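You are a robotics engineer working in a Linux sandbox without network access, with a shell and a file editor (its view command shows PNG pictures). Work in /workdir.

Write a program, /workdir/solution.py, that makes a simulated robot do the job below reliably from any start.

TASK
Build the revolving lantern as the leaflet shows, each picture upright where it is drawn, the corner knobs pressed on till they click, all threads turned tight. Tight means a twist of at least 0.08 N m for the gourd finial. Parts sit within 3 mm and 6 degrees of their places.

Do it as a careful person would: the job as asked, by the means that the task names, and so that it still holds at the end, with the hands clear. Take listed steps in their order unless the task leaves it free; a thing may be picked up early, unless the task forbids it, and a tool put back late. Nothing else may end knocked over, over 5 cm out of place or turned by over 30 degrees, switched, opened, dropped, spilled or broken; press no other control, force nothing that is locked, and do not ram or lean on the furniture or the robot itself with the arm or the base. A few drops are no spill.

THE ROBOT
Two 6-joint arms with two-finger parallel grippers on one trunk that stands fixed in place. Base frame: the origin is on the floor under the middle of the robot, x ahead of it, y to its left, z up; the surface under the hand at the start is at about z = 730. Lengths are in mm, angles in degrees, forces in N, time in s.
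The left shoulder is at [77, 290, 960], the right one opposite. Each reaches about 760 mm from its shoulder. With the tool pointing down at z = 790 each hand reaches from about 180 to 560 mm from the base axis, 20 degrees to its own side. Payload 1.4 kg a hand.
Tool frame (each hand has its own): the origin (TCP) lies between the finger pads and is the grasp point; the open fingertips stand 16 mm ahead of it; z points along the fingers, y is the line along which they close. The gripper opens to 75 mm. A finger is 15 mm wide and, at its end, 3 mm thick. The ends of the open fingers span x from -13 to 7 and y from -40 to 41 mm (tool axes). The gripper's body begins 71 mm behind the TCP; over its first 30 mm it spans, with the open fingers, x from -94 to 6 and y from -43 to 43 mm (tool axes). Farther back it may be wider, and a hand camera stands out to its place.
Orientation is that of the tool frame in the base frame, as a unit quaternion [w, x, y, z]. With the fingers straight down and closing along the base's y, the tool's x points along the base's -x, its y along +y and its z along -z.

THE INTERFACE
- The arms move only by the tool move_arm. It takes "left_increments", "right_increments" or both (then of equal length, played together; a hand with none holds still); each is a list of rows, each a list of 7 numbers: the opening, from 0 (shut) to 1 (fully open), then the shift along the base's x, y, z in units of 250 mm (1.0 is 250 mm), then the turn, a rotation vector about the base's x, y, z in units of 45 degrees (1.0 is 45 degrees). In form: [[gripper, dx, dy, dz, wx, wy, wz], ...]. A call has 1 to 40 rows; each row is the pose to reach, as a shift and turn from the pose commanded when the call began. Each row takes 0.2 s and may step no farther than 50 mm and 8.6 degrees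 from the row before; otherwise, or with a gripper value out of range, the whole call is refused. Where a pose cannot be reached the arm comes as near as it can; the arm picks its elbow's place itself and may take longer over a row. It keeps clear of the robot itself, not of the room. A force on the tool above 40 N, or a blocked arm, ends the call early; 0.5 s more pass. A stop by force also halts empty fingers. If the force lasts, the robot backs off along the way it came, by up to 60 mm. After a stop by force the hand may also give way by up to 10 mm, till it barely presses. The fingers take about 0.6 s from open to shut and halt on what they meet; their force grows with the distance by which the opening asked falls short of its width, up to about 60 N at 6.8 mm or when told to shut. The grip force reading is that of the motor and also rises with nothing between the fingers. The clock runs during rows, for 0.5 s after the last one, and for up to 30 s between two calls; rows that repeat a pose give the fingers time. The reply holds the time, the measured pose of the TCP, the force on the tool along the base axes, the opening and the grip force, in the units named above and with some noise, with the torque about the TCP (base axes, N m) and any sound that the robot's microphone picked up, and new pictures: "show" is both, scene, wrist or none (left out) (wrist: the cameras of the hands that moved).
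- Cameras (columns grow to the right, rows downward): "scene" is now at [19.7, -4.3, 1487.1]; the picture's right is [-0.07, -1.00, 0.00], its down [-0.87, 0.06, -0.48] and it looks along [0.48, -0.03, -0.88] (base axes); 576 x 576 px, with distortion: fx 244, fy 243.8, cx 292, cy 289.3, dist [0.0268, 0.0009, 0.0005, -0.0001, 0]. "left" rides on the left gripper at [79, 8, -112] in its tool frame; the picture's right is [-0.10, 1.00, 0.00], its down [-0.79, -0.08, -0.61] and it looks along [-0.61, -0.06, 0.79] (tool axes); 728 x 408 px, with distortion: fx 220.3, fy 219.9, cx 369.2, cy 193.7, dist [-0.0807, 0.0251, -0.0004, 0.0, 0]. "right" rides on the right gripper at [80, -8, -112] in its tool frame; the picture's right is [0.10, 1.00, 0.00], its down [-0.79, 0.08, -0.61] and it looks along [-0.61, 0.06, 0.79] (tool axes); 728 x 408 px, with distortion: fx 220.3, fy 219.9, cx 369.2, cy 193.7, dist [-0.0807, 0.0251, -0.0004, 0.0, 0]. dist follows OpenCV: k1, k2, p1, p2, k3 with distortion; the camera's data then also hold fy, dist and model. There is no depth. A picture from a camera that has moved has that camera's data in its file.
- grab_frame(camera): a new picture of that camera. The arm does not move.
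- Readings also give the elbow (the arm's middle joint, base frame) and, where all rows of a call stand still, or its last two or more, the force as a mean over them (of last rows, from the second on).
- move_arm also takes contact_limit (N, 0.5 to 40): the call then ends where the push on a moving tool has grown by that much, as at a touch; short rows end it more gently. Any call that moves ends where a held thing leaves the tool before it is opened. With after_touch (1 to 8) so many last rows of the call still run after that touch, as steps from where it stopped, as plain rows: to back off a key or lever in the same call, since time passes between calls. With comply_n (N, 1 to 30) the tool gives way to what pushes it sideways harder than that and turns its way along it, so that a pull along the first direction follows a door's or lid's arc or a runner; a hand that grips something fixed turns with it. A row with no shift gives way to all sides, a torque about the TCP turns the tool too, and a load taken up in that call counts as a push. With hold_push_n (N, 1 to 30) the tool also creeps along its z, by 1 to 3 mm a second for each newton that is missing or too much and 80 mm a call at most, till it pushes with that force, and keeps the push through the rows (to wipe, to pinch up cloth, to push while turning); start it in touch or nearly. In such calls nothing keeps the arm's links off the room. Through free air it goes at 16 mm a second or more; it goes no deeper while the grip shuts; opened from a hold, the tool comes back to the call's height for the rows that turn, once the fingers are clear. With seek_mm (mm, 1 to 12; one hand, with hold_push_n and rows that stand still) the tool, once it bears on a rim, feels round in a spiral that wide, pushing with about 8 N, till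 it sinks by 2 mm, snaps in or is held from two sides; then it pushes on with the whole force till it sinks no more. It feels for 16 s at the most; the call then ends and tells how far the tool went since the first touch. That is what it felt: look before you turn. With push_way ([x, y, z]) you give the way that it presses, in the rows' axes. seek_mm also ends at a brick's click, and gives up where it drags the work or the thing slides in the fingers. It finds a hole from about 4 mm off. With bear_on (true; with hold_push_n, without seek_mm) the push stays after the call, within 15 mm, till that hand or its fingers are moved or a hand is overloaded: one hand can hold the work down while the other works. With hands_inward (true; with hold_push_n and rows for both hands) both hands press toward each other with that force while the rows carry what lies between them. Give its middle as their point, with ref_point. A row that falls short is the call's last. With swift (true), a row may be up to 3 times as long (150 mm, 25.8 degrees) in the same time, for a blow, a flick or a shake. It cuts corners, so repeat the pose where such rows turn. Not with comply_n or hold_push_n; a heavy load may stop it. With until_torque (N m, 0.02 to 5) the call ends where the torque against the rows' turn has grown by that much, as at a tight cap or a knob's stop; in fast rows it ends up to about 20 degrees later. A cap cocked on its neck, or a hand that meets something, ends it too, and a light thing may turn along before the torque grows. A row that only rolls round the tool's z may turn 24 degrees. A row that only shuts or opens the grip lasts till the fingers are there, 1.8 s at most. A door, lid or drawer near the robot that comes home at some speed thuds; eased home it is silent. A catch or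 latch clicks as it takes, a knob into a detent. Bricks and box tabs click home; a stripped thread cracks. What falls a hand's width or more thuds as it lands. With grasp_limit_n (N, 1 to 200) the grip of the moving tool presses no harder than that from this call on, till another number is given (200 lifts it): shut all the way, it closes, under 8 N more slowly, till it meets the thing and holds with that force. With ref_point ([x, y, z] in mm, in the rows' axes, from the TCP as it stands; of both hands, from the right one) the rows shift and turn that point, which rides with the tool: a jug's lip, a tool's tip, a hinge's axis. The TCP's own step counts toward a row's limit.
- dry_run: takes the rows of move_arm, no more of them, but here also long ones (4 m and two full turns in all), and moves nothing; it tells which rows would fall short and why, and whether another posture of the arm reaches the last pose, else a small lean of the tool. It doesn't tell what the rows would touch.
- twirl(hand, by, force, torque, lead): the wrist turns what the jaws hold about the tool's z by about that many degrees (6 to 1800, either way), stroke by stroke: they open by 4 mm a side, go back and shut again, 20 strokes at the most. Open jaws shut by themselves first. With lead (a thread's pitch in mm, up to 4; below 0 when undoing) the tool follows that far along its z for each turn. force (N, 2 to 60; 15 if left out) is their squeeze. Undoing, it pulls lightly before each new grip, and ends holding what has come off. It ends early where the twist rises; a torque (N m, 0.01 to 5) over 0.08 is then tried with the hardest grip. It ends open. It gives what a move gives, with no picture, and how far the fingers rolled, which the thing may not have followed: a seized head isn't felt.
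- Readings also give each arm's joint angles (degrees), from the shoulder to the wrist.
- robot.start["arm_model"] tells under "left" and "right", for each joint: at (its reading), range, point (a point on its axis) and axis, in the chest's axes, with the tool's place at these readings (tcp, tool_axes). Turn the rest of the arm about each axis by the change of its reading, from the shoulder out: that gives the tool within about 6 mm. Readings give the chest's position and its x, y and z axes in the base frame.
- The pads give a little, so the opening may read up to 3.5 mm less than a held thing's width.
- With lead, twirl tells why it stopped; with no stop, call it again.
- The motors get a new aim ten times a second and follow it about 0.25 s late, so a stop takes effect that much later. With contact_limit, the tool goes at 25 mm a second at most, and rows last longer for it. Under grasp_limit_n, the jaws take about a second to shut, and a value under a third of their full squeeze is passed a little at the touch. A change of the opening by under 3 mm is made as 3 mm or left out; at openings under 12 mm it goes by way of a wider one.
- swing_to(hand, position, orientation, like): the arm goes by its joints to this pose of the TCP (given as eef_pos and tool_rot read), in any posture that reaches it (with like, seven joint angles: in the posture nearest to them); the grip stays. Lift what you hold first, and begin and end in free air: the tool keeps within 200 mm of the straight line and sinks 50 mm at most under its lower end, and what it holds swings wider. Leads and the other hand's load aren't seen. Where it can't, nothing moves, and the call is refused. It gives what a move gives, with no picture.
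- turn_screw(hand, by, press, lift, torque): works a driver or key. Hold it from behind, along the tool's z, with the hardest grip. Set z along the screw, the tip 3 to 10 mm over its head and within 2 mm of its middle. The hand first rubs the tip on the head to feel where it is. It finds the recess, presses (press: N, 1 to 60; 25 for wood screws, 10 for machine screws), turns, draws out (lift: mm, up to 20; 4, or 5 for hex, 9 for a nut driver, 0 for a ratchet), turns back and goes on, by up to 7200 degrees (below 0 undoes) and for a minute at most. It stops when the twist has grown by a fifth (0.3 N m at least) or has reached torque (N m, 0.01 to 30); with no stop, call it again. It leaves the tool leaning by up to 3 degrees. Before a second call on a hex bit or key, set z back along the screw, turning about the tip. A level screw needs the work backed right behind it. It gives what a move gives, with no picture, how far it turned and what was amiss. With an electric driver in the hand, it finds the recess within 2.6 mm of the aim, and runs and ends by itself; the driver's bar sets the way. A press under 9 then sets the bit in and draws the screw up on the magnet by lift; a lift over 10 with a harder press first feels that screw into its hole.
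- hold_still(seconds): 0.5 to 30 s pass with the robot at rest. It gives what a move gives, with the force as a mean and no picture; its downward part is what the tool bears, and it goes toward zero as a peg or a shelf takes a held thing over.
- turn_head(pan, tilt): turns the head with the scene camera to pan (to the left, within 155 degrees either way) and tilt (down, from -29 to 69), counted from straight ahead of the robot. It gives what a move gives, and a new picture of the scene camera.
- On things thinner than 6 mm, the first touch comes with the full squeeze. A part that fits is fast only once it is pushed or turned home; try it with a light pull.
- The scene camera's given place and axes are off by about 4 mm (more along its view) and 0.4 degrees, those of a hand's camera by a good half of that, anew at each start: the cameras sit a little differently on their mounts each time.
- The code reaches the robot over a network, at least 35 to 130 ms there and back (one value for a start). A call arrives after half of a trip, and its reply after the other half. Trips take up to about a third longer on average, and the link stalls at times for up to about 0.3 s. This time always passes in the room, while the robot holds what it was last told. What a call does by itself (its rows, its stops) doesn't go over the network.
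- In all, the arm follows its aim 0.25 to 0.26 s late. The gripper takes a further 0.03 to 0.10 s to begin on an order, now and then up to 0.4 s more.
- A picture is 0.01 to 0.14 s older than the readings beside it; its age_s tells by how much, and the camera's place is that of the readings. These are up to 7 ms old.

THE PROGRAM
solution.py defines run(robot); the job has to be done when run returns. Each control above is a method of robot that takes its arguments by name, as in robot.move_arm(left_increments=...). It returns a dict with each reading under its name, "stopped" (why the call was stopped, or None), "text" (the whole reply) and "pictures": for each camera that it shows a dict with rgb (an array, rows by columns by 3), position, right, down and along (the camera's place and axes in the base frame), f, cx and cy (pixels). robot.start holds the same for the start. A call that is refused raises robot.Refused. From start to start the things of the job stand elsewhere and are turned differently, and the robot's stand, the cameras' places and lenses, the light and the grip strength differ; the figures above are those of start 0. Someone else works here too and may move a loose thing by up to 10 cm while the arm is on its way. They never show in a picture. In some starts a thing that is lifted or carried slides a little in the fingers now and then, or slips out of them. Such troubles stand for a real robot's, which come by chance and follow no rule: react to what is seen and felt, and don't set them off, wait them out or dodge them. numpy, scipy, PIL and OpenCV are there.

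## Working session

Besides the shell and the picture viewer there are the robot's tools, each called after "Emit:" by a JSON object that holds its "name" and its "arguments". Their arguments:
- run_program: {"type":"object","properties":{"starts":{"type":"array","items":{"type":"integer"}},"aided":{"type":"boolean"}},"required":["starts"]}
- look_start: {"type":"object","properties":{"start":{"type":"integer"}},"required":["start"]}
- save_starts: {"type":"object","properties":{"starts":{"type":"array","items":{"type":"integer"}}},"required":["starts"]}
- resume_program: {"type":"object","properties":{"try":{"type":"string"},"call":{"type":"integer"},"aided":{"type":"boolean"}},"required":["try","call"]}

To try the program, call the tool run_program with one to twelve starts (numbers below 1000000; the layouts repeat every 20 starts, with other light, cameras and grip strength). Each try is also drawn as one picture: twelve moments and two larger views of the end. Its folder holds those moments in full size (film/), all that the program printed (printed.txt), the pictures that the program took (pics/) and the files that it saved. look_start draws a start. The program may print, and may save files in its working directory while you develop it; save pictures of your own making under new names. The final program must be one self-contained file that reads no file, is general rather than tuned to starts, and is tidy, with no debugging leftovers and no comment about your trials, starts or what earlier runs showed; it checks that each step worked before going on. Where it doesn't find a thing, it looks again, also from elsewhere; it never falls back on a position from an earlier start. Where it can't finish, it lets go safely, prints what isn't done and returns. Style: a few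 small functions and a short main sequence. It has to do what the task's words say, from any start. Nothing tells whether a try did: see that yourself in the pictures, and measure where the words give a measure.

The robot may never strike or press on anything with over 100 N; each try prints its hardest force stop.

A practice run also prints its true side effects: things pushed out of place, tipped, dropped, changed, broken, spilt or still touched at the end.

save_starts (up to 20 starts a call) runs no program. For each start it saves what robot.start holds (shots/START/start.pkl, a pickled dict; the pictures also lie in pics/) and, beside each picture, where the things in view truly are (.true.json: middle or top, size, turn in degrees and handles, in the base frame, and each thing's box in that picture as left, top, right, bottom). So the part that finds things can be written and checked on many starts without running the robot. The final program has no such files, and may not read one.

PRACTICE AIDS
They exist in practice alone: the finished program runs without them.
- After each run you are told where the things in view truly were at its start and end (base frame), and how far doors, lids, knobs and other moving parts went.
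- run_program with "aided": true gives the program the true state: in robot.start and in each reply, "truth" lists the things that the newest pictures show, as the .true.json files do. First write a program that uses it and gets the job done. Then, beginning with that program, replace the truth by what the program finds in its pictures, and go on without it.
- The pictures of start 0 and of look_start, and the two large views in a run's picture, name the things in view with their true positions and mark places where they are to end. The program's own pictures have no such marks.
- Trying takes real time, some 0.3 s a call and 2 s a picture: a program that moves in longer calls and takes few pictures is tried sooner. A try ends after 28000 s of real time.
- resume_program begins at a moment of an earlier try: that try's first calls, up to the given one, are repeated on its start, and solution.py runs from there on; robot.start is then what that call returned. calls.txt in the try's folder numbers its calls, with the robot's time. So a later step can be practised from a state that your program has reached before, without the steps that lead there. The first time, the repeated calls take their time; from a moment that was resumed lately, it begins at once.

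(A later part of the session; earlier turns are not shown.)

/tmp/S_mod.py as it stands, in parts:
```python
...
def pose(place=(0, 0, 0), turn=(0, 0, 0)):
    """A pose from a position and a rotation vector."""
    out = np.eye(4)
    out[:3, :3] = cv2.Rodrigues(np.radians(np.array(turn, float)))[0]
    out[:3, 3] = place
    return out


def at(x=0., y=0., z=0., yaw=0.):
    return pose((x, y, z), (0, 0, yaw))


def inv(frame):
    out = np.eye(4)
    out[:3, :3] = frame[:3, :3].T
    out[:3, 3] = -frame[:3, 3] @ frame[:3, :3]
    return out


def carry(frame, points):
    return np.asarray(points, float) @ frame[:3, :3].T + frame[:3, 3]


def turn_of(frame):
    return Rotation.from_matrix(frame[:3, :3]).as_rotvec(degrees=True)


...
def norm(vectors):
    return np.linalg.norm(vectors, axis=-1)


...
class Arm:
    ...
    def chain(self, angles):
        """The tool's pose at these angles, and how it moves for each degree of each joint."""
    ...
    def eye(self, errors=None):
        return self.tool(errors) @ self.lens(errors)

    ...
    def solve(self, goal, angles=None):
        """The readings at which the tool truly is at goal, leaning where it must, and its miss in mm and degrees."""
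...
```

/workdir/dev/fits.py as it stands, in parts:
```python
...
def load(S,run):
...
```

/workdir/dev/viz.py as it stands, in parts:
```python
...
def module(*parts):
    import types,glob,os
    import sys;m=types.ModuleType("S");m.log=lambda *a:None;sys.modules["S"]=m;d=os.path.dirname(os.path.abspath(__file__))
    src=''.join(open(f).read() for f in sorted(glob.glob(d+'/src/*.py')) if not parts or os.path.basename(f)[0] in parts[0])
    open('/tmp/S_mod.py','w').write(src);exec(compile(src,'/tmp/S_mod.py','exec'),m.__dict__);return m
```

View /tmp/a.png

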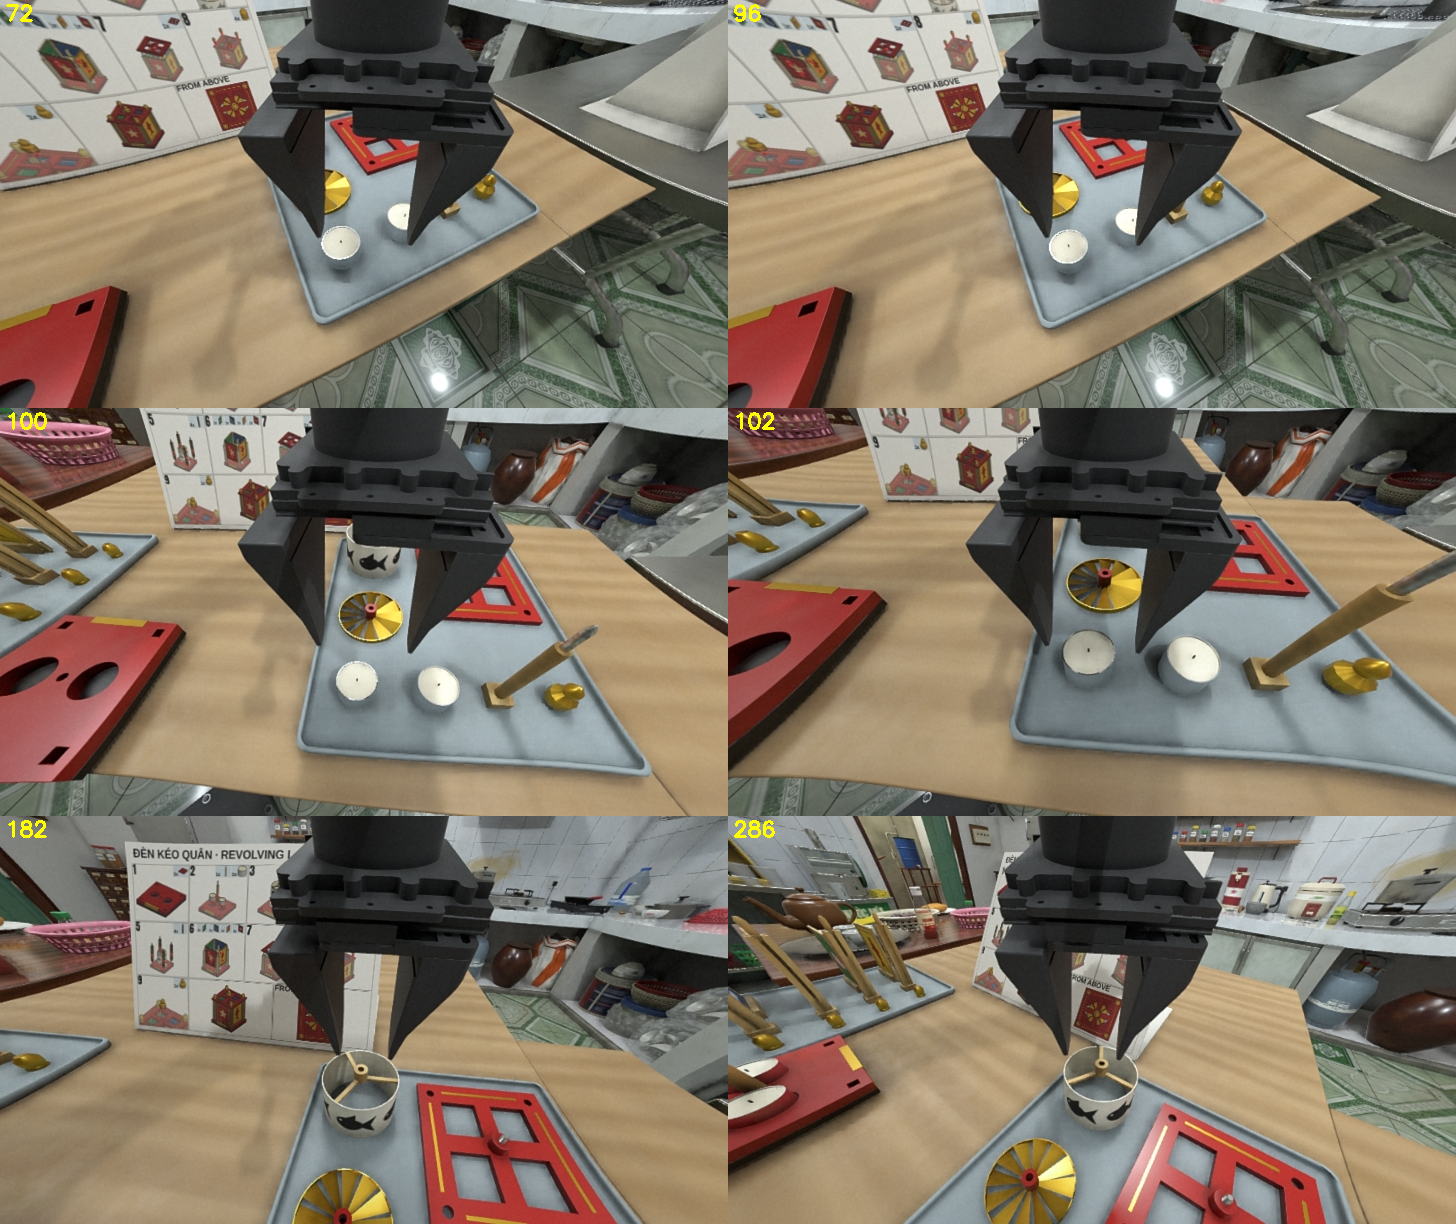

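```bash
cd /workdir/dev; python3 - <<'E'
import pickle,numpy as np
np.set_printoptions(precision=1,suppress=True)
st=pickle.load(open('/workdir/runs/035_start7/state68.pkl','rb'))
for n,f in st['loose']: print(n,f[:3,3])
print(st['arms'][1]['errors'])
T,names,site=pickle.load(open('/workdir/runs/035_start7/survey68.true.pkl','rb'))
for call,t,tr in T: print(call,[(x['name'][-6:],x['centre']) for x in tr if 'candle' in x['name'] or 'drum' in x['name']])
E
```

```text
post [343.  113.5 736. ]
post [408.1 115.7 736. ]
post [480.4 115.7 736. ]
post [552.9 116.1 736. ]
star panel [405.8 222.5 736. ]
carp panel [549.8 226.1 736. ]
moon panel [335.7 220.2 736. ]
lotus panel [477.2 227.9 736. ]
candle [ 345.9 -392.7  736. ]
candle [ 354.7 -461.4  736. ]
spindle [ 363.4 -530.3  736. ]
drum [ 571.1 -391.1  736. ]
wheel [ 450.5 -399.9  736. ]
roof [ 530.3 -542.7  736. ]
knob [342.8  50.2 736. ]
knob [552.9  58.1 736. ]
knob [480.4  57.7 736. ]
knob [408.1  57.7 736. ]
finial [ 363.4 -593.3  736. ]
[  1.2   0.5  -1.2  -5.1   0.7  -1.1   1.7   3.2  -1.3   0.2   0.   -0.1
  -0.   -0.1  -0.1  -0.1   0.    0.  353.5 -86.    0.3]
55 [('candle', [354.0, -387.0, 749.0]), ('candle', [356.0, -462.0, 749.0]), ('w drum', [565.0, -393.0, 768.0])]
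58 [('candle', [354.0, -387.0, 749.0]), ('candle', [356.0, -462.0, 749.0]), ('w drum', [565.0, -393.0, 768.0])]
61 [('candle', [354.0, -387.0, 749.0]), ('candle', [356.0, -462.0, 749.0]), ('w drum', [565.0, -393.0, 768.0])]
65 [('candle', [354.0, -387.0, 749.0]), ('candle', [356.0, -462.0, 749.0]), ('w drum', [565.0, -393.0, 768.0])]
68 [('candle', [354.0, -387.0, 749.0]), ('candle', [356.0, -462.0, 749.0]), ('w drum', [565.0, -393.0, 768.0])]
```

```bash
cd /workdir/dev; grep -v swing ../runs/035_start7/log.txt | awk -F'[[|]' '$2<40' | cut -c1-210 | sed 's/  */ /g'; python3 - <<'E'
import pickle,numpy as np,glob
np.set_printoptions(precision=1,suppress=True,linewidth=200)
T=pickle.load(open('/workdir/runs/035_start7/truth.pkl','rb'))
print([(c,x['centre'][:2],x['yaw']) for c,t,tr in T if c<40 for x in tr if 'base' in x['name']])
for s in (2,3,4,5,6,7,9,11,13,17):
    f=sorted(glob.glob(f'/workdir/runs/035_start{s}/state*.pkl'),key=lambda f:int(f.split('state')[1][:-4]))
    T=pickle.load(open(f'/workdir/runs/035_start{s}/truth.pkl','rb'));B=[x['centre'] for c,t,tr in T for x in tr if 'base' in x['name']][-1]
    for g in (f[0],f[-1]):
        st=pickle.load(open(g,'rb'));print(s,*[(a['errors'][:6],a['errors'][18:20]-B[:2]) for a in st['arms']])
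E
```

```text
[3|5] lantern 0.43 [ 514.44 -169.04] 102.15400732702862
[6|22] sight right 0.96 [ 1.4 -0.7 0.02 -4.38 0.69 -0.31 1.96 0.76 0.41 -0.08 -0. -0.03 0.01 -0.01 0. -0.02 0. -0. 521.89 -169.84 102.71]
[9|25] sight right 0.97 [ 1.06 -0.07 -0.67 -4.65 0.59 -2.09 2.55 4.16 0.39 0.11 0.14 -0.01 -0.01 0.07 0.06 0.03 0.06 -0.03 526.37 -168.28 104.26]
[12|30] sight right 0.99 [ 1.16 0.18 -1.13 -4.62 0.64 -1.43 2.39 2.54 1.04 0.13 0.12 0.02 -0.02 0.05 0.04 0.03 -0. 0.05 529.29 -167.54 103.73]
[13|30] shift 12 pitch 0 104 -> 0 [355. -85.]
[15|37] sight right 0.93 [ 1.18 0.17 -1.16 -4.66 0.71 -1.04 2.24 2.77 1.22 0.2 0.06 -0.03 -0.01 0.01 -0.01 -0.04 0.03 0.01 529.56 -167.33 103.53]
[16|41] stoop [-0.92 3.66 -0.98 -1.55 -2.58 -0.92] [ 0.02 -0.05 0.15 0.11 0.05 -0.01]
[17|41] sight right 0.96 [ 1.19 0.13 -1.11 -4.72 0.75 -0.87 2.15 2.86 1.19 0.24 0.04 -0.05 -0.01 -0.03 -0.01 -0. 0.04 0. 530.08 -167. 103.34]
[18|44] stoop [-0.92 3.9 -1.46 -1.31 -2.58 -0.92] [-0.04 0.26 0.37 0.29 0.03 -0.07]
[19|46] base width 26.1
[21|57] carried 26.1 [-1.44 -0.74 3.33] [0.5, 0.8, 6.4]
[24|63] sight right 0.99 [ 1.13 0.33 -1.43 -4.58 0.69 -0.82 1.98 3.01 0.6 0.28 0.01 -0.08 -0. -0.09 -0.05 0.04 -0.03 0. 352.29 -86.41 0.15]
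[27|67] sight right 0.97 [ 1.17 0.48 -1.33 -4.85 0.69 -1.1 1.53 3.11 -0.91 0.26 0.05 -0.05 0.08 -0.04 0.03 0.06 0. -0.11 353.79 -85.92 0.26]
[30|71] sight right 0.99 [ 1.15 0.43 -1.23 -5. 0.63 -1.33 1.5 3.04 -0.9 0.27 0.03 -0.07 -0.02 0.03 -0.06 -0.23 -0.01 -0. 353.84 -85.89 0.49]
[33|77] sight right 0.98 [ 1.16 0.45 -1.2 -5.06 0.67 -1.13 1.67 3.2 -1.26 0.23 0.02 -0.07 -0.01 -0.07 -0.1 -0.09 0.02 0.04 353.5 -86.05 0.32]
[37|88] sight left 0.99 [ -2.26 0.84 -0.05 0.86 -1.06 -4.43 -1.58 1.6 0.04 0.04 -0.01 -0.03 -0.01 0.01 -0. 0. -0. -0. 344.71 -84.69 1.32]
 File "solution.py", line 1416, in run
 _run(_Robot(robot))
 ~~~~^^^^^^^^^^^^^^^
 File "solution.py", line 1332, in run
 install(bench, steps)
 ~~~~~~~^^^^^^^^^^^^^^
 File "solution.py", line 1402, in install
 _install(bench, steps)
 ~~~~~~~~^^^^^^^^^^^^^^
 File "solution.py", line 1305, in install
 recover(bench, part, seat, steps, isinstance(hitch, Lost))
 ~~~~~~~^^^^^^^^^^^^^^^^^^^^^^^^^^^^^^^^^^^^^^^^^^^^^^^^^^^
 File "solution.py", line 1284, in recover
 if part.held is not None and holds(arm, part.kind):
 ~~~~~^^^^^^^^^^^^^^^^
 File "solution.py", line 1004, in holds
 return max(kind.width - 2.9, 1.2) < arm.width < kind.width + 1.5
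 ^^^^^^^^^
AttributeError: 'NoneType' object has no attribute 'width'

[(3, [505.0, -174.0], -167.0), (6, [505.0, -174.0], -167.0), (9, [505.0, -174.0], -167.0), (12, [505.0, -174.0], -167.0), (15, [505.0, -174.0], -167.0), (17, [505.0, -174.0], -167.0), (24, [332.0, -91.0], 90.0), (27, [332.0, -91.0], 90.0), (30, [332.0, -91.0], 90.0), (33, [332.0, -91.0], 90.0), (37, [332.0, -91.0], 90.0)]
2 (array([ 0.6,  0.4,  0.3, -1.5,  1.8,  1.4]), array([ 4.3, -0.9])) (array([ 0.1,  0.5,  0.1, -0.3,  0.3, -0.3]), array([-1.6,  2.4]))
2 (array([ 0.7,  0.3,  0.2, -1.3,  1.9,  1.7]), array([ 5.1, -0.6])) (array([ 0.2,  0.6,  0. , -0.2,  0.3, -0.3]), array([0.2, 2.1]))
3 (array([-0.1,  0.2,  1.1,  0.1, -0.2,  2.9]), array([-5.3, -3.6])) (array([-0.9,  0.4,  0.3,  1.8, -0.5, -0.5]), array([-6.8, -0.4]))
3 (array([-0.1,  0.2,  1.1,  0.2, -0.1,  2.8]), array([-3.6, -1.8])) (array([-0.9,  0.4,  0.2,  1.8, -0.5, -0.2]), array([-5.8, -0.2]))
4 (array([ 0.8, -0.1,  0.7, -1.8, -0.3, -1.7]), array([-1.6, -4.9])) (array([ 1. ,  0.2,  0.2,  2. ,  0.9, -2.1]), array([-14.1,   2.8]))
4 (array([ 0.8,  0.3,  0.4, -1.8, -0.2, -1.7]), array([-0.2, -4.8])) (array([ 1. ,  0.3,  0.2,  2. ,  0.9, -1.9]), array([-11.9,   1.9]))
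5 (array([ 0.5, -0.1,  0.1, -3.7, -0.8,  3.5]), array([ 9.9, -9.4])) (array([ 0.3,  0.2,  0.1,  0.3,  1.9, -1. ]), array([-1.3, -1.9]))
5 (array([ 0.5,  0.5, -0.5, -3.4, -0.7,  3.5]), array([ 10.3, -10.2])) (array([ 0.3,  0.3, -0. ,  0.3,  1.9, -0.8]), array([ 0.1, -2.1]))
6 (array([-0.6,  0.3,  0.6, -1.2, -0.7,  0.9]), array([ 3.7, -1.4])) (array([ 0.9,  0.3, -0.1, -0.6,  0.2, -1.7]), array([-2.4,  4.7]))
6 (array([-0.6,  0.3,  0.6, -1.2, -0.7,  0.9]), array([ 3.7, -1.4])) (array([ 0.9,  0.4, -0.1, -0.8,  0.1, -1.3]), array([-1.3,  5.8]))
7 (array([-2.8,  0.6,  0.3,  1.4, -1.4, -4.8]), array([12.8,  5.1])) (array([ 1.2,  0.5, -1.2, -5.1,  0.7, -1.1]), array([24.5,  2. ]))
7 (array([-2.7,  0.6,  0.3,  1.5, -1.3, -4.5]), array([11.8,  5.5])) (array([ 1.1,  0.4, -1. , -5.2,  0.6, -1.2]), array([23.6,  0.6]))
9 (array([-0.6,  0.3,  0.3, -0.9,  0. , -2.8]), array([6.8, 2.8])) (array([ 0.7,  0.1,  0.1, -1.3, -0.6,  3.3]), array([2. , 8.8]))
9 (array([-0.5,  0.7, -0.1, -0.7, -0. , -2.3]), array([11.3,  1.4])) (array([ 0.7,  0.2,  0.1, -1.3, -0.6,  3.3]), array([3.5, 7.8]))
11 (array([-0.4, -0.1,  1.2, -0.9,  0.2,  0.3]), array([2.1, 0.5])) (array([-0.8, -0.2,  1. , -1.2, -2.4,  1.3]), array([-0.9,  4.6]))
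11 (array([-0.2,  0.4,  0.7, -0.7,  0.3,  0.8]), array([3.8, 0.5])) (array([-0.8, -0.1,  0.8, -1.1, -2.4,  1.6]), array([1. , 4.5]))
13 (array([-0.2,  0.4,  0.2, -0.6, -1. ,  2. ]), array([ 2.9, -3. ])) (array([ 0.2,  0.3,  0.3, -0.5,  0.7, -1.2]), array([ 0.1, -0.1]))
13 (array([-0.2,  0.4,  0.1, -0.6, -1. ,  2. ]), array([ 0.7, -3.7])) (array([ 0.2,  0.3,  0.2, -0.5,  0.7, -1.1]), array([1.4, 0.5]))
17 (array([-2.3,  0.5,  0.8,  1.9,  0.5,  0.1]), array([3.5, 9.9])) (array([ 2.1,  0.9, -0.7, -4.4,  0.2, -5.4]), array([10.7,  8.4]))
17 (array([-2.2,  0.7,  0.6,  2. ,  0.4,  0.3]), array([0.6, 7.6])) (array([ 2.1,  1. , -0.9, -4.4,  0.2, -5.2]), array([11.2,  7.3]))
```

```bash
cd /workdir/dev; cat fake.py; cat viz.py | head -40; cat > t29.py <<'E'
"""t29.py run starts: joint offsets with the true site known"""
import viz,fits,sys,pickle,glob,numpy as np
from scipy.optimize import least_squares
S=viz.module('abcdefgh');np.set_printoptions(precision=1,suppress=True,linewidth=200)
for s in sys.argv[2:]:
    d=f'/workdir/runs/{sys.argv[1]}_start{s}';F=fits.load(S,f'{sys.argv[1]}_start{s}');T=pickle.load(open(d+'/truth.pkl','rb'))
    st=pickle.load(open(sorted(glob.glob(d+'/state*.pkl'),key=lambda f:int(f.split('state')[1][:-4]))[0],'rb'))
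    for k,side in enumerate(('left','right')):
        a=object.__new__(S.Arm);vars(a).update(st['arms'][k]);est=a.errors.copy();a.slack=np.zeros(6);obs=[]
        for f in F:
            if f['shape'] in('BASE','LANTERN') and side in f['file'][-10:] and f['share']>.75 and f['call']<200+100*(k==0):
                B=[x for c,t,tr in T if c<=f['call'] for x in tr if 'base' in x['name']][-1]
                a.errors=np.zeros(21);q,m=a.solve(f['eye']@S.inv(a.mount))
                if m<.3: obs.append((q,S.at(*B['centre'][:2],754,B['yaw']-90),f['post'],np.linalg.cholesky(np.linalg.inv(f['cov']+np.diag(np.r_[.7,.7,.7,.2,.2,.5]**2))).T))
        sig=np.r_[3,3,3,3,3,3,2,2,2,.2,.2,.2]
        def res(x):
            e=np.r_[x,np.zeros(9)];o=[x/sig]
            for q,site,post,W in obs:
                a.read=q;c=S.inv(post)@S.inv(a.eye(e))@site;o.append(W@np.r_[c[:3,3],S.turn_of(c)])
            return np.hstack(o)
        r=least_squares(res,np.zeros(12));print(s,side,len(obs),'fit',r.x[:9],'rms',r.fun.std().round(2),'| run',est[:9])
E
python3 t29.py 035 2 3 4 5 6 7 9 11 13 17
```

```text
"""kinematics-only run of a built solution: fake.py start [grep]"""
import sys,types,pickle,json,numpy as np,os,time
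def load(start=0,path='/workdir/solution.py'):
    src=open(path).read().split('# ================= development hooks')[0]
    m=types.ModuleType('S');sys.modules['S']=m;m._pk=pickle;m._FITS=[];m._N=[0,0];m.LOG=[];m.ROWS=[0]
    np.set_printoptions(precision=1,suppress=True,linewidth=200)
    m.log=lambda *a:m.LOG.append(' '.join(map(str,a)))
    open('/tmp/S_fake.py','w').write(src);exec(compile(src,'/tmp/S_fake.py','exec'),m.__dict__)
    st=pickle.load(open(f'/workdir/shots/{start}/start.pkl','rb'))
    def follow(s,path,free=True,still=3,**k): s.read=s.sent=np.array(path[-1]);m.ROWS[0]+=len(path)+still+2.5
    def grip(s,w,**k): s.opening=s.width=w or 15;m.ROWS[0]+=9;return s.width
    m.Arm.follow=follow;m.Arm.send=follow;m.Arm.grip=grip;m.Arm.photo=lambda s:m.Picture(st['pictures'][s.side])
    m.find=lambda pic,shape,place,spread,covers=(),**k:(np.zeros(len(spread)),spread,1.)
    class R:
        start=st
        class Refused(Exception): pass
    return m,R()
if __name__=='__main__':
    os.chdir('/tmp');m,r=load(int(sys.argv[1]));t=time.time()
    try: m.run(r)
    finally: print('\n'.join(l for l in m.LOG if not l.startswith(('locate','sight','at grip','gripped','shown'))));print('cpu',time.time()-t,'sim',m.ROWS[0]*.2)
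import cv2,numpy as np,json
def loadpic(path):
    d=json.load(open(path.replace('.png','.json')));d['rgb']=cv2.imread(path)[:,:,::-1].copy();return d
def overlay(S,pic,items,sc=3,size=None,pad=12,text='',edges=True):
    """items: (shape,frame,covers)"""
    U=[];M=[]
    for sh,fr,cov in items:
        P,W,T=sh.samples(pic,fr,cov)
        if not len(P): continue
        u,n=S.normals(pic,fr,P,W);U.append(u)
        for t in set(T):
            k=T==t;d,w=pic.edges(u[k],n[k],t,1.5);M+=[(a,b,c) for a,b,c in zip(u[k],d,w)]
    if not U: U=[np.array([[0,0],pic.size])]
    U=np.vstack(U);lo=np.maximum(U.min(0)-pad,0).astype(int);hi=np.minimum(U.max(0)+pad,pic.size).astype(int)
    if size: sc=min(size[0]/(hi[0]-lo[0]),size[1]/(hi[1]-lo[1]))
    im=np.ascontiguousarray(pic.rgb[lo[1]:hi[1],lo[0]:hi[0],::-1].clip(0,255).astype('u1'))
    im=cv2.resize(im,None,fx=sc,fy=sc,interpolation=cv2.INTER_CUBIC)
    for u,d,w in M:
        c=(255,0,255) if w<.25 else (0,255,0) if abs(d)<.4 else (255,255,0) if d<0 else (0,255,255)
        p=((u-lo+.5)*sc-.5);cv2.circle(im,(int(p[0]*16),int(p[1]*16)),16,c,-1,cv2.LINE_AA,4)
    if pic.size[0]!=pic.size[1]: im=cv2.rotate(im,cv2.ROTATE_180)
    if size:
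        o=np.zeros((size[1]+1,size[0]+1,3),'u1');o[:im.shape[0],:im.shape[1]]=im;im=o
    cv2.putText(im,text,(2,12),0,.42,(0,0,0),3);cv2.putText(im,text,(2,12),0,.42,(255,255,255),1)
    return im
def sheet(ims,cols,out='/tmp/a.png'):
    H=max(i.shape[0] for i in ims);W=max(i.shape[1] for i in ims);rows=-(-len(ims)//cols)
    o=np.zeros((H*rows,W*min(cols,len(ims)),3),np.uint8)
    for k,i in enumerate(ims): o[k//cols*H:k//cols*H+i.shape[0],k%cols*W:k%cols*W+i.shape[1]]=i
    cv2.imwrite(out,o)
def module(*parts):
    import types,glob,os
    import sys;m=types.ModuleType("S");m.log=lambda *a:None;sys.modules["S"]=m;d=os.path.dirname(os.path.abspath(__file__))
    src=''.join(open(f).read() for f in sorted(glob.glob(d+'/src/*.py')) if not parts or os.path.basename(f)[0] in parts[0])
    open('/tmp/S_mod.py','w').write(src);exec(compile(src,'/tmp/S_mod.py','exec'),m.__dict__);return m
2 left 21 fit [ 0.8 -0.   0.5 -0.9  1.8  1.6 -1.9 -4.1  3.4] rms 1.16 | run [ 0.6  0.4  0.3 -1.5  1.8  1.4 -2.6 -1.2  2. ]
2 right 26 fit [-0.5  0.4  0.2 -0.3  0.1 -0.5 -2.6 -0.  -1.1] rms 0.93 | run [ 0.1  0.5  0.1 -0.3  0.3 -0.3 -3.4 -0.2 -0.8]
3 left 24 fit [-0.8  0.3  0.7  0.3 -0.2  2.5  0.2 -1.   0.4] rms 0.97 | run [-0.1  0.2  1.1  0.1 -0.2  2.9  0.4 -1.9 -0.5]
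3 right 25 fit [-0.9  1.  -0.8  2.1 -0.2 -0.7 -1.1 -1.9 -2.2] rms 1.6 | run [-0.9  0.4  0.3  1.8 -0.5 -0.5  1.8  0.9 -2.1]
4 left 36 fit [ 0.2 -0.1  0.9 -1.7 -0.5 -1.8  3.1 -3.3 -3. ] rms 0.95 | run [ 0.8 -0.1  0.7 -1.8 -0.3 -1.7  3.4 -2.1 -1.9]
4 right 24 fit [-0.4  1.6 -1.6  2.1  0.7 -2.7  1.1 -1.5 -2.7] rms 1.58 | run [ 1.   0.2  0.2  2.   0.9 -2.1  2.7 -0.5 -1.1]
5 left 25 fit [ 0.8 -1.3  2.2 -3.3 -0.9  4.2  3.1  1.2 -0.6] rms 2.72 | run [ 0.5 -0.1  0.1 -3.7 -0.8  3.5  0.5 -1.5 -0.1]
5 right 26 fit [ 0.6  0.4 -0.1  0.2  1.9 -1.1 -2.   3.1 -0.9] rms 1.04 | run [ 0.3  0.2  0.1  0.3  1.9 -1.  -0.6  4.3 -0.5]
6 left 10 fit [-0.8  0.2  0.6 -0.5 -0.8  0.6  1.7  0.6  0.8] rms 0.87 | run [-0.6  0.3  0.6 -1.2 -0.7  0.9 -0.9  2.  -0.2]
6 right 19 fit [ 0.   0.1  0.5 -1.1  0.1 -1.5  0.8  1.  -2.5] rms 0.95 | run [ 0.9  0.3 -0.1 -0.6  0.2 -1.7  0.4  0.5 -1.1]
7 left 6 fit [-1.6  0.6  0.2  1.2 -1.5 -4.8 -2.1  0.1  1.1] rms 0.88 | run [-2.8  0.6  0.3  1.4 -1.4 -4.8 -2.8 -0.5  0.9]
7 right 19 fit [ 1.4 -1.9  1.9 -4.1  0.4 -0.3  6.8  9.1  2.8] rms 4.37 | run [ 1.2  0.5 -1.2 -5.1  0.7 -1.1  1.7  3.2 -1.3]
9 left 25 fit [ 0.1 -0.1  0.6 -0.5  0.1 -2.4  0.4 -3.2  0.1] rms 0.92 | run [-0.6  0.3  0.3 -0.9  0.  -2.8  0.6  0.1 -0.9]
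9 right 27 fit [-0.3 -0.8  1.5 -1.5 -0.7  3.1  3.5  0.2 -3.1] rms 1.25 | run [ 0.7  0.1  0.1 -1.3 -0.6  3.3  1.6  0.6 -3.5]
11 left 18 fit [-0.6  0.2  0.8 -0.4  0.1  0.3  0.1 -0.2 -2.6] rms 1.07 | run [-0.4 -0.1  1.2 -0.9  0.2  0.3 -1.9  2.4 -2.8]
11 right 28 fit [-1.4 -0.9  2.1 -1.6 -2.5  0.9  4.1 -2.8 -4.3] rms 0.95 | run [-0.8 -0.2  1.  -1.2 -2.4  1.3  4.3 -2.3 -3.9]
13 left 15 fit [-0.5 -0.1  0.8 -0.6 -1.1  2.   5.5 -0.5 -2.9] rms 0.91 | run [-0.2  0.4  0.2 -0.6 -1.   2.   3.2 -0.3 -3.1]
13 right 21 fit [ 0.1  0.3  0.3 -0.4  0.6 -1.3 -0.4 -0.4 -0.5] rms 0.85 | run [ 0.2  0.3  0.3 -0.5  0.7 -1.2 -0.6 -1.1 -0.3]
17 left 20 fit [-1.   1.4 -0.2  1.7  0.7 -0.3 -2.3 -0.7 -4.1] rms 1.68 | run [-2.3  0.5  0.8  1.9  0.5  0.1 -2.  -1.3 -2. ]
17 right 24 fit [ 1.8 -0.7  1.7 -4.1 -0.  -3.6  1.2  3.2  1.3] rms 2.54 | run [ 2.1  0.9 -0.7 -4.4  0.2 -5.4 -1.3  1.  -0.5]
```

```bash
cd /workdir/dev; cat > t30.py <<'E'
"""collects (joint readings, true frame, frame in camera, weights) for lantern sightings and tray parts"""
import viz,fits,sys,pickle,glob,numpy as np
S=viz.module('abcdefgh');out={}
for s in (2,3,4,5,6,7,9,11,13,17):
    d=f'/workdir/runs/035_start{s}';F=fits.load(S,f'035_start{s}');T=pickle.load(open(d+'/truth.pkl','rb'))
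    st=pickle.load(open(sorted(glob.glob(d+'/state*.pkl'),key=lambda f:int(f.split('state')[1][:-4]))[0],'rb'))
    for k,side in enumerate(('left','right')):
        a=object.__new__(S.Arm);vars(a).update(st['arms'][k]);a.slack=np.zeros(6);a.errors=np.zeros(21);obs=[];seen=set()
        for f in F:
            if side not in f['file'][-10:] or f['share']<.7: continue
            q,m=a.solve(f['eye']@S.inv(a.mount))
            if m>.3 or (f['call'],f['shape']) in seen: continue
            seen.add((f['call'],f['shape']))
            if f['shape'] in('BASE','LANTERN'):
                B=[x for c,t,tr in T if c<=f['call'] for x in tr if 'base' in x['name']][-1]
                obs.append(('L',f['call'],q,S.at(*B['centre'][:2],754,B['yaw']-90),f['post'],f['cov']))
            else:
                p=(f['eye']@f['post'])[:3,3]
                c=[x for cc,t,tr in T if cc==f['call'] for x in tr if abs(x['foot_top_z'][0]-736)<1.5 and S.norm(x['centre'][:2]-p[:2])<22 and abs(p[2]-736)<20 and 'tray' not in x['name']]
                if len(c)==1 and 'panel' not in c[0]['name']:
                    h=c[0]['centre'][2]-736;obs.append(('P',f['call'],q,np.array(c[0]['centre']),S.carry(f['post'],(0,0,h)),None))
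        out[s,side]=(st['arms'][k],obs);print(s,side,sum(o[0]=='L' for o in obs),sum(o[0]=='P' for o in obs),end='; ')
pickle.dump(out,open('/tmp/obs.pkl','wb'))
E
python3 t30.py; cat > t31.py <<'E'
import viz,sys,pickle,numpy as np
from scipy.optimize import least_squares
S=viz.module('abcdefgh');np.set_printoptions(precision=1,suppress=True,linewidth=200)
D=pickle.load(open('/tmp/obs.pkl','rb'))
def m1(a,q,x): return a.chain(q+x[:6])[0]
def m2(a,q,x): return S.at(*x[12:15])@m1(a,q,x)
def m3(a,q,x):
    f=m1(a,q,x);f[:3,3]=a.chain(q+x[:6]*(1,1,1,0,0,0))[0][:3,3];return f
def m4(a,q,x):
    f=m1(a,q,x);p=a.chain(q)[0][:3,3];f[:3,3]=p+(f[:3,3]-p)*(x[12]/20+.5);return f
def m5(a,q,x):
    f=m1(a,q,x);f[:3,3]=a.chain(q+np.r_[x[12:15],0,0,0]/10)[0][:3,3];return f
def m6(a,q,x):
    f=m1(a,q,x);f[:3,3]=a.chain(q)[0][:3,3]+x[12:15];return f
keys=[(7,'right'),(17,'right'),(5,'left'),(4,'right'),(3,'right'),(17,'left'),(9,'right'),(2,'left')]
for key in keys:
    d,obs=D[key];a=object.__new__(S.Arm);vars(a).update(d);obs=[o for o in obs if o[0]=='P']+[o for o in obs if o[0]=='L'][:22]
    W=[np.linalg.cholesky(np.linalg.inv(o[5]+np.diag(np.r_[.7,.7,.7,.2,.2,.5]**2))).T if o[0]=='L' else None for o in obs]
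    for m in (m1,m2,m3,m4,m5,m6):
        sig=np.r_[3,3,3,3,3,3,2,2,2,.2,.2,.2,20,20,20]
        def res(x):
            o=[x/sig];lens=S.pose(x[6:9])@a.mount@S.pose(turn=x[9:12])
            for (k,c,q,site,post,_),w in zip(obs,W):
                e=S.inv(m(a,q,x)@lens)
                if k=='L': c=S.inv(post)@e@site;o.append(w@np.r_[c[:3,3],S.turn_of(c)])
                else: p=S.carry(e,site);o.append((p[:2]/p[2]-post[:2]/post[2])*p[2]/1.)
            return np.hstack(o)
        r=least_squares(res,np.zeros(15));print(key,m.__name__,'rms',r.fun.std().round(2),r.x[:9],r.x[12:])
E
python3 t31.py
```

```text
2 left 35 7; 2 right 27 9; 3 left 28 7; 3 right 25 10; 4 left 50 7; 4 right 25 10; 5 left 32 7; 5 right 27 8; 6 left 11 0; 6 right 23 8; 7 left 39 10; 7 right 33 12; 9 left 50 7; 9 right 27 10; 11 left 29 6; 11 right 28 7; 13 left 21 8; 13 right 24 8; 17 left 29 8; 17 right 25 12; (7, 'right') m1 rms 5.88 [ 1.2 -1.6  1.2 -3.7  0.6 -0.2  9.7  6.6  3.9] [0. 0. 0.]
(7, 'right') m2 rms 1.15 [ 0.2 -0.1 -0.7 -4.7  0.7 -1.7  0.8  4.1 -2.9] [-23.6   2.   -3. ]
(7, 'right') m3 rms 5.24 [ 1.1  1.2 -1.8 -5.1  0.7 -0.5  4.2  4.8 -2.7] [0. 0. 0.]
(7, 'right') m4 rms 5.36 [ 3.4  1.1 -4.7 -1.8  0.4  1.5  5.4  6.8  1.2] [-4.8  0.   0. ]
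(7, 'right') m5 rms 5.24 [ 1.  -1.9 -1.9 -1.9  0.7 -0.6  4.2  4.8 -2.7] [ 11.1  12.4 -17.6]
(7, 'right') m6 rms 4.43 [ 1.  -2.5 -2.5 -2.5  0.8 -0.7 -9.7  0.8  2.5] [-11.1   7.3   4.8]
(17, 'right') m1 rms 2.73 [ 1.9 -1.   1.9 -4.1  0.2 -3.5  1.4  2.   2.3] [0. 0. 0.]
(17, 'right') m2 rms 0.93 [ 0.3  0.9 -0.5 -4.4  0.1 -5.  -1.7  0.7 -0.5] [-18.5   1.5   1. ]
(17, 'right') m3 rms 2.4 [ 1.9  0.7 -1.3 -3.7  0.3 -3.6 -1.  -1.9  4.5] [0. 0. 0.]
(17, 'right') m4 rms 2.48 [ 3.2 -0.5  1.7 -5.1  0.1 -2.5 -0.4  0.5  1.4] [1.2 0.  0. ]
(17, 'right') m5 rms 2.37 [ 0.8 -1.5 -1.5 -1.5  0.3 -4.6 -1.1 -2.3  4.5] [ 19.1   6.5 -12.6]
(17, 'right') m6 rms 2.88 [ 0.6 -1.6 -1.6 -1.6  0.1 -4.6 -6.3 -4.2 -1.1] [-6.7 11.5 -4.6]
(5, 'left') m1 rms 2.83 [ 0.7 -1.6  3.1 -3.9 -1.   4.5  1.1  1.5 -1.8] [0. 0. 0.]
(5, 'left') m2 rms 1.61 [-0.5 -0.1 -1.8 -1.5 -0.9  3.3 -2.2 -1.8 -6.6] [-14.4   2.4 -15.8]
(5, 'left') m3 rms 2.39 [ 1.   0.4 -0.2 -3.7 -0.8  4.4 -3.7 -2.7 -3.3] [0. 0. 0.]
(5, 'left') m4 rms 2.62 [ 1.6 -1.8  4.7 -5.8 -1.   5.  -1.5 -1.7 -3.7] [-0.8  0.   0. ]
(5, 'left') m5 rms 2.13 [-2.6 -1.3 -1.3 -1.3 -0.9  1.6 -3.8 -0.2 -2.1] [10.3  2.2 -1.7]
(5, 'left') m6 rms 2.07 [-2.6 -1.4 -1.4 -1.4 -0.9  1.8 -5.9 -1.6 -4.7] [-6.2 -5.2 -3.6]
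(4, 'right') m1 rms 3.75 [-0.2  1.1 -0.5  1.4  0.6 -2.4 -1.6 -0.3 -4.4] [0. 0. 0.]
(4, 'right') m2 rms 0.93 [ 0.4 -0.8  1.4  1.8  0.7 -1.9  2.8 -1.6 -2.8] [14.7  2.7 -2.9]
(4, 'right') m3 rms 3.64 [-0.5 -0.2  0.7  1.8  0.7 -2.6  0.3 -2.5 -1.1] [0. 0. 0.]
(4, 'right') m4 rms 3.66 [-0.8  0.2  2.5 -0.4  0.8 -2.9 -0.2 -2.5 -3. ] [-4.  0.  0.]
(4, 'right') m5 rms 3.63 [ 0.4  0.8  0.8  0.8  0.7 -1.9  0.3 -2.2 -1.2] [-4.7 -2.3  7.2]
(4, 'right') m6 rms 3.17 [ 0.3  1.2  1.2  1.2  0.7 -2.  10.1 -2.  -1.9] [ 7.1 -0.6 -3.4]
(3, 'right') m1 rms 2.7 [-0.8  0.9 -0.6  2.  -0.3 -0.7 -2.3 -0.8 -2.6] [0. 0. 0.]
(3, 'right') m2 rms 1.15 [-0.  -0.  -0.2  3.1 -0.5  0.   1.6  0.3 -5. ] [12.  -3.  -7.3]
(3, 'right') m3 rms 2.79 [-0.8  0.5  0.8  1.5 -0.4 -0.5 -0.9 -1.  -5.1] [0. 0. 0.]
(3, 'right') m4 rms 2.7 [-0.9  1.  -0.6  2.1 -0.3 -0.7 -1.7 -1.  -2.5] [7.5 0.  0. ]
(3, 'right') m5 rms 2.78 [ 0.1  1.   1.   1.  -0.5  0.1 -0.8 -0.5 -5.1] [-8.1  5.4  7.7]
(3, 'right') m6 rms 2.61 [-0.2  1.2  1.2  1.2 -0.7 -0.1  7.1  0.7 -3.5] [ 5.6 -6.7 -5.5]
(17, 'left') m1 rms 3.05 [-1.1  1.9 -1.1  2.   0.5 -0.6 -1.1 -3.  -4.5] [0. 0. 0.]
(17, 'left') m2 rms 1.11 [ 0.8  0.1  0.2  3.2  0.4  0.5 -0.6 -1.8 -4.2] [17.6  2.7 -8.2]
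(17, 'left') m3 rms 2.95 [-1.4  0.9  0.5  2.   0.6 -0.8  1.1 -3.7 -3.6] [0. 0. 0.]
(17, 'left') m4 rms 2.97 [-1.8  2.2 -0.9  2.   0.6 -1.2  0.8 -3.1 -2.7] [2.8 0.  0. ]
(17, 'left') m5 rms 2.92 [ 0.3  1.2  1.2  1.2  0.5  0.7  1.1 -4.6 -3.5] [-13.7   8.8   5.4]
(17, 'left') m6 rms 2.57 [ 0.5  1.3  1.3  1.3  0.4  0.5  4.5 -3.7 -1.6] [ 7.   7.5 -7.3]
(9, 'right') m1 rms 1.67 [-0.3 -0.5  1.  -1.2 -0.7  3.1  3.5 -0.5 -3.2] [0. 0. 0.]
(9, 'right') m2 rms 1.05 [ 0.2 -0.2  0.3 -1.1 -0.7  3.5  2.5  0.6 -4.8] [-1.7 -6.1 -2.4]
(9, 'right') m3 rms 1.39 [ 0.   0.4 -0.  -1.6 -0.7  3.4  2.1  2.1 -5.4] [0. 0. 0.]
(9, 'right') m4 rms 1.46 [-0.1 -1.3  4.6 -4.4 -0.7  3.3  2.8  2.  -3.3] [-8.8  0.   0. ]
(9, 'right') m5 rms 1.39 [-0.1 -0.4 -0.4 -0.4 -0.7  3.3  2.1  2.1 -5.5] [ 0.2  4.5 -0. ]
(9, 'right') m6 rms 1.25 [-0.1 -0.4 -0.4 -0.4 -0.8  3.3  1.5  3.2 -4.6] [-1.2 -1.8 -2. ]
(2, 'left') m1 rms 1.16 [ 0.7  0.1  0.3 -0.7  1.7  1.6 -1.9 -4.1  3.2] [0. 0. 0.]
(2, 'left') m2 rms 0.96 [ 0.5  0.3 -0.6 -0.4  1.8  1.5 -3.8 -3.5  0.9] [-4.   1.1 -5.1]
(2, 'left') m3 rms 0.92 [ 0.2  0.6 -0.  -1.4  1.9  1.3 -4.4 -3.4  1.6] [0. 0. 0.]
(2, 'left') m4 rms 1.08 [ 1.   0.3  1.2 -2.2  1.8  2.  -2.6 -4.9  4.1] [-6.1  0.   0. ]
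(2, 'left') m5 rms 0.92 [ 0.1 -0.3 -0.3 -0.3  1.9  1.2 -4.3 -3.3  1.6] [ 2.1  5.8 -0.2]
(2, 'left') m6 rms 0.95 [ 0.  -0.3 -0.3 -0.3  1.8  1.2 -5.2 -3.9  0.7] [-1.5 -0.  -5.3]
```

```bash
cd /workdir/dev; cat > t32.py <<'E'
import viz,sys,pickle,numpy as np
from scipy.optimize import least_squares
S=viz.module('abcdefgh');np.set_printoptions(precision=1,suppress=True,linewidth=200)
D=pickle.load(open('/tmp/obs.pkl','rb'));R=[]
for key in D:
    d,obs=D[key];a=object.__new__(S.Arm);vars(a).update(d);L=[o for o in obs if o[0]=='L'];obs=[o for o in obs if o[0]=='P']+L[:(14 if key[1]=='left' else 26)]
    W=[np.linalg.cholesky(np.linalg.inv(o[5]+np.diag(np.r_[.6,.6,.6,.15,.15,.15]**2))).T if o[0]=='L' else None for o in obs]
    sig=np.r_[1,1,1,3,3,3,2,2,2,.2,.2,.2,20,20,20,.4,.3,.3]
    def res(x):
        o=[x/sig];lens=S.pose(x[6:9])@a.mount@S.pose(turn=x[9:12])
        for (k,c,q,site,post,_),w in zip(obs,W):
            e=S.inv(S.at(*x[12:15])@a.chain(q+x[:6])[0]@lens)
            if k=='L': c=S.inv(post)@e@site@(S.at(x[16],x[17],0,x[15]) if c>22 else np.eye(4));o.append(w@np.r_[c[:3,3],S.turn_of(c)])
            else: p=S.carry(e,site);o.append((p[:2]/p[2]-post[:2]/post[2])*p[2]/1.)
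        return np.hstack(o)
    r=least_squares(res,np.zeros(18),loss='soft_l1',f_scale=2);x=r.x
    home=np.array([0,24.4,81,74.5,89.4,0]);df=lambda q:(a.chain(q)[0]-a.chain(q+x[:6])[0])[:3,3]
    R.append((x,df(home),df(a.zero)));print(key,r.fun.std().round(2),x[:6],x[6:9],'shift',x[12:15],'home',df(home),'start',df(a.zero))
X=np.array([r[0] for r in R]);print('sd',X.std(0),'mean',X.mean(0))
for i in (1,2): print('resid',(X[:,12:15]-np.array([r[i] for r in R])).std(0),(X[:,12:15]-np.array([r[i] for r in R])).mean(0))
A=X[:,:6];c=np.linalg.solve(A.T@A+.3*np.eye(6),A.T@X[:,12:15]);print(c.T,(X[:,12:15]-A@c).std(0));print(-a.chain(home)[1][:3])
E
python3 t32.py
```

```text
(2, 'left') 0.99 [ 0.5  0.3 -0.4 -0.5  1.7  1.4] [-3.6 -3.4  1.2] shift [-3.6  0.7 -4.2] home [-3.8 -0.8  0.5] start [-4.1  1.4  1. ]
(2, 'right') 1.1 [ 0.3 -0.5  1.2 -0.3  0.1  0. ] [-2.8 -0.3 -1.7] shift [ 6.7 -1.4 -2.4] home [ 3.8 -1.4  2. ] start [4.3 0.1 2.3]
(3, 'left') 0.99 [ 0.1 -0.1  0.1  1.4 -0.4  3. ] [ 0.2 -2.3 -1.5] shift [ 9.   3.  -7.5] home [ 6.1  4.2 -1.6] start [ 6.4  2.  -1.5]
(3, 'right') 1.27 [-0.  -0.1 -0.   2.8 -0.6 -0. ] [ 1.3  0.2 -5.1] shift [11.7 -3.  -7. ] home [11.7 -1.4 -2.9] start [10.6  5.  -2.8]
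(4, 'left') 0.8 [-0.1  0.3 -0.  -1.3 -0.3 -2.1] [ 2.4 -2.  -2.8] shift [-5.  -1.  -0.9] home [-5.7 -1.3  2.6] start [-5.2 -3.8  2.3]
(4, 'right') 1.03 [ 0.4 -0.8  1.3  1.9  0.7 -1.6] [ 2.7 -1.7 -2.5] shift [14.4  3.  -3.2] home [13.4  1.  -1.4] start [12.2  7.1  0.1]
(5, 'left') 1.93 [-0.   0.2 -1.8 -2.1 -0.9  2.8] [-1.5 -1.4 -6.4] shift [-12.5   6.1 -12.7] home [-16.4   4.5  -4.2] start [-14.3  -6.2  -4.3]
(5, 'right') 1.2 [ 0.6 -0.2  0.   0.9  1.8 -0.6] [-1.4  3.3 -1.9] shift [ 3.2  1.6 -4.7] home [ 4.   2.2 -1.6] start [ 2.6  4.5 -0.6]
(6, 'left') 0.63 [-0.6  0.6 -0.  -0.7 -0.8  0.7] [ 0.1  0.5 -0.7] shift [-1.7  4.7 -1.6] home [-3.2 -0.6  3.4] start [-3.4  1.6  2.9]
(6, 'right') 1.18 [ 0.4 -0.2  0.6 -0.8  0.1 -1.4] [ 0.7  1.  -4. ] shift [ 2.1 -0.3 -2.9] home [-1.1 -1.   1.8] start [-1.1 -1.   1.7]
(7, 'left') 1.2 [-0.1 -0.1 -0.3  2.6 -1.5 -4.1] [-1.5 -1.1 -0.3] shift [11.7  0.6 -8.6] home [ 9.4  0.5 -3.6] start [ 6.6  4.6 -2.9]
(7, 'right') 1.26 [ 0.4  0.1 -0.3 -5.3  0.7 -1.4] [ 0.8  4.2 -3. ] shift [-24.4   0.7  -0.5] home [-23.8   0.8   2.2] start [-18.   16.7   0.5]
(9, 'left') 0.79 [ 0.4 -0.1 -0.6  0.4  0.1 -2.5] [-1.5 -2.1 -2.9] shift [-0.7  2.  -8.6] home [-1.2 -0.1 -3.2] start [-2.1 -1.1 -3.4]
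(9, 'right') 1.15 [ 0.3 -0.1  0.2 -1.2 -0.7  3.3] [ 2.3  0.6 -5.8] shift [-2.2 -6.2 -3.2] home [-4.2 -6.3  1. ] start [-2.6 -7.2  0.8]
(11, 'left') 1.37 [ 0.   0.6  0.2 -0.3 -0.1  0.4] [ 0.1 -0.5 -3. ] shift [4.  3.5 0.4] home [-0.3  0.7  4.4] start [-1.1  0.   3.6]
(11, 'right') 1.11 [-0.4 -0.6  1.5 -1.3 -2.7  1.9] [ 3.7 -2.  -5.2] shift [ 3.2 -7.3 -1.9] home [ 1.2 -6.6  2.7] start [ 4.  -5.2  2. ]
(13, 'left') 0.98 [-0.1  0.1 -0.1 -0.2 -1.1  1.9] [ 4.4 -0.7 -5.2] shift [ 1.   3.9 -4.7] home [-1.3  4.   0.4] start [-2.7  2.2  1. ]
(13, 'right') 0.96 [ 0.2 -0.   0.   0.2  0.6 -1.1] [-0.7 -0.2 -1.3] shift [ 0.6 -0.6 -4.6] home [ 0.8  1.3 -0.1] start [ 1.   1.3 -0.3]
(17, 'left') 1.26 [ 0.7  0.1 -0.   3.3  0.4  0.6] [-0.8 -2.3 -4.4] shift [17.2  2.  -9.1] home [13.7  3.2 -2.3] start [13.7  0.1 -2.5]
(17, 'right') 1.04 [ 0.3  0.8 -0.3 -4.5  0.1 -5.4] [-1.9  0.8 -1. ] shift [-18.6   1.2   0.7] home [-20.7   2.4   6. ] start [-13.2 -11.7   5.3]
sd [ 0.3  0.4  0.7  2.1  1.   2.3  2.1  1.9  2.   0.1  0.1  0.1 10.2  3.3  3.5  0.5  0.4  0.8] mean [ 0.2  0.   0.1 -0.3 -0.1 -0.2  0.1 -0.5 -2.9  0.   0.   0.   0.8  0.7 -4.4 -0.2 -0.1 -0.2]
resid [1.5 1.7 1.4] [ 1.7  0.4 -4.7]
resid [2.8 6.1 1.5] [ 1.1  0.1 -4.6]
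[[  4.8   2.3   4.8   4.3  -1.9   0.2]
 [  0.5   1.8  -1.7   0.3   0.5  -0. ]
 [-12.2   1.4   3.5  -0.7   3.9  -0.1]] [1.1 2.6 1.9]
[[ 0.   0.1  4.3  4.2 -0.   0. ]
 [-5.9  0.   0.   0.   2.9 -0.8]
 [-0.   5.5  3.6 -0.8  0.  -0. ]]
```

```bash
cd /workdir/dev; cat > t33.py <<'E'
"""global model terms shared by all arms, by Schur complement"""
import viz,sys,pickle,numpy as np
from scipy.optimize import least_squares
S=viz.module('abcdefgh');np.set_printoptions(precision=2,suppress=True,linewidth=200)
D=pickle.load(open('/tmp/obs.pkl','rb'));home=np.array([0,24.4,81,74.5,89.4,0])
names=['shiftx','shiftz','lensx','lensz','sag2','sag3','sag4','o2','o3','o4'];G=len(names)
def make(key):
    d,obs=D[key];a=object.__new__(S.Arm);vars(a).update(d);L=[o for o in obs if o[0]=='L'];obs=[o for o in obs if o[0]=='P']+L[:(14 if key[1]=='left' else 26)]
    W=[np.linalg.cholesky(np.linalg.inv(o[5]+np.diag(np.r_[.5,.5,.5,.12,.12,.12]**2))).T if o[0]=='L' else None for o in obs]
    lev=[-a.chain(o[2])[1][2]*57.3/100 for o in obs];l0=-a.chain(home)[1][2]*57.3/100
    sig=np.r_[.4,.4,.5,2.3,1.3,2.5,2,2,2,.2,.2,.2,1.7,1.7,1.7,.4,.3,.3]
    def res(y):
        x,g=y[:18],y[18:];o=[x/sig];lens=S.pose(x[6:9]+(g[2],0,g[3]))@a.mount@S.pose(turn=x[9:12]);sh=(a.chain(home)[0]-a.chain(home+x[:6])[0])[:3,3]+x[12:15]+(g[0],0,g[1])
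        for (k,c,q,site,post,_),w,l in zip(obs,W,lev):
            e=S.inv(S.at(*sh)@a.chain(q+x[:6]+np.r_[0,g[4:7]*(l-l0)[1:4]+g[7:10],0,0])[0]@lens)
            if k=='L': c=S.inv(post)@e@site@(S.at(x[16],x[17],0,x[15]) if c>22 else np.eye(4));o.append(w@np.r_[c[:3,3],S.turn_of(c)])
            else: p=S.carry(e,site);o.append((p[:2]/p[2]-post[:2]/post[2])*p[2]/1.)
        return np.hstack(o)
    return res
Q=[]
for key in D:
    res=make(key);r=least_squares(lambda x:res(np.r_[x,np.zeros(G)]),np.zeros(18),loss='soft_l1',f_scale=2);y=np.r_[r.x,np.zeros(G)];f=res(y)
    J=np.array([(res(y+.01*e)-f)/.01 for e in np.eye(18+G)]).T;w=(1+(f/2)**2)**-.25;J=J*w[:,None];f=f*w
    P=np.eye(len(f))-J[:,:18]@np.linalg.pinv(J[:,:18]);Q.append((P@J[:,18:],P@f))
A=np.vstack([q[0] for q in Q]);f=np.hstack([q[1] for q in Q]);print('none',f@f,len(f))
for use in ([1],[3],[1,3],[0,1,2,3],[1,4],[1,5],[1,6],[1,4,5,6],[1,7,8,9],[0,1,3,4,5,6],[0,1,4,5,6,7,8,9],list(range(G))):
    B=A[:,use];g=-np.linalg.solve(B.T@B+1e-3*np.eye(len(use)),B.T@f);r=f+B@g;print(round(r@r),{names[i]:round(float(v),2) for i,v in zip(use,g)})
E
python3 t33.py
```

```text
none 3248.5973043229574 3016
3173 {'shiftz': -4.37}
3231 {'lensz': -2.18}
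3144 {'shiftz': -4.73, 'lensz': -2.84}
3132 {'shiftx': 1.44, 'shiftz': -4.73, 'lensx': -0.05, 'lensz': -2.84}
3067 {'shiftz': -3.71, 'sag2': 0.1}
3153 {'shiftz': -3.73, 'sag3': 0.05}
3065 {'shiftz': -2.92, 'sag4': 0.17}
2840 {'shiftz': -2.9, 'sag2': 0.15, 'sag3': -0.26, 'sag4': 0.42}
3161 {'shiftz': -3.77, 'o2': 0.03, 'o3': 0.04, 'o4': -0.38}
2828 {'shiftx': 1.17, 'shiftz': -3.13, 'lensz': -1.18, 'sag2': 0.15, 'sag3': -0.26, 'sag4': 0.41}
2788 {'shiftx': 1.85, 'shiftz': -5.4, 'sag2': 0.18, 'sag3': -0.3, 'sag4': 0.45, 'o2': -0.69, 'o3': 0.34, 'o4': -0.11}
2784 {'shiftx': 1.84, 'shiftz': -5.65, 'lensx': 0.14, 'lensz': -1.12, 'sag2': 0.18, 'sag3': -0.3, 'sag4': 0.44, 'o2': -0.69, 'o3': 0.33, 'o4': -0.1}
```

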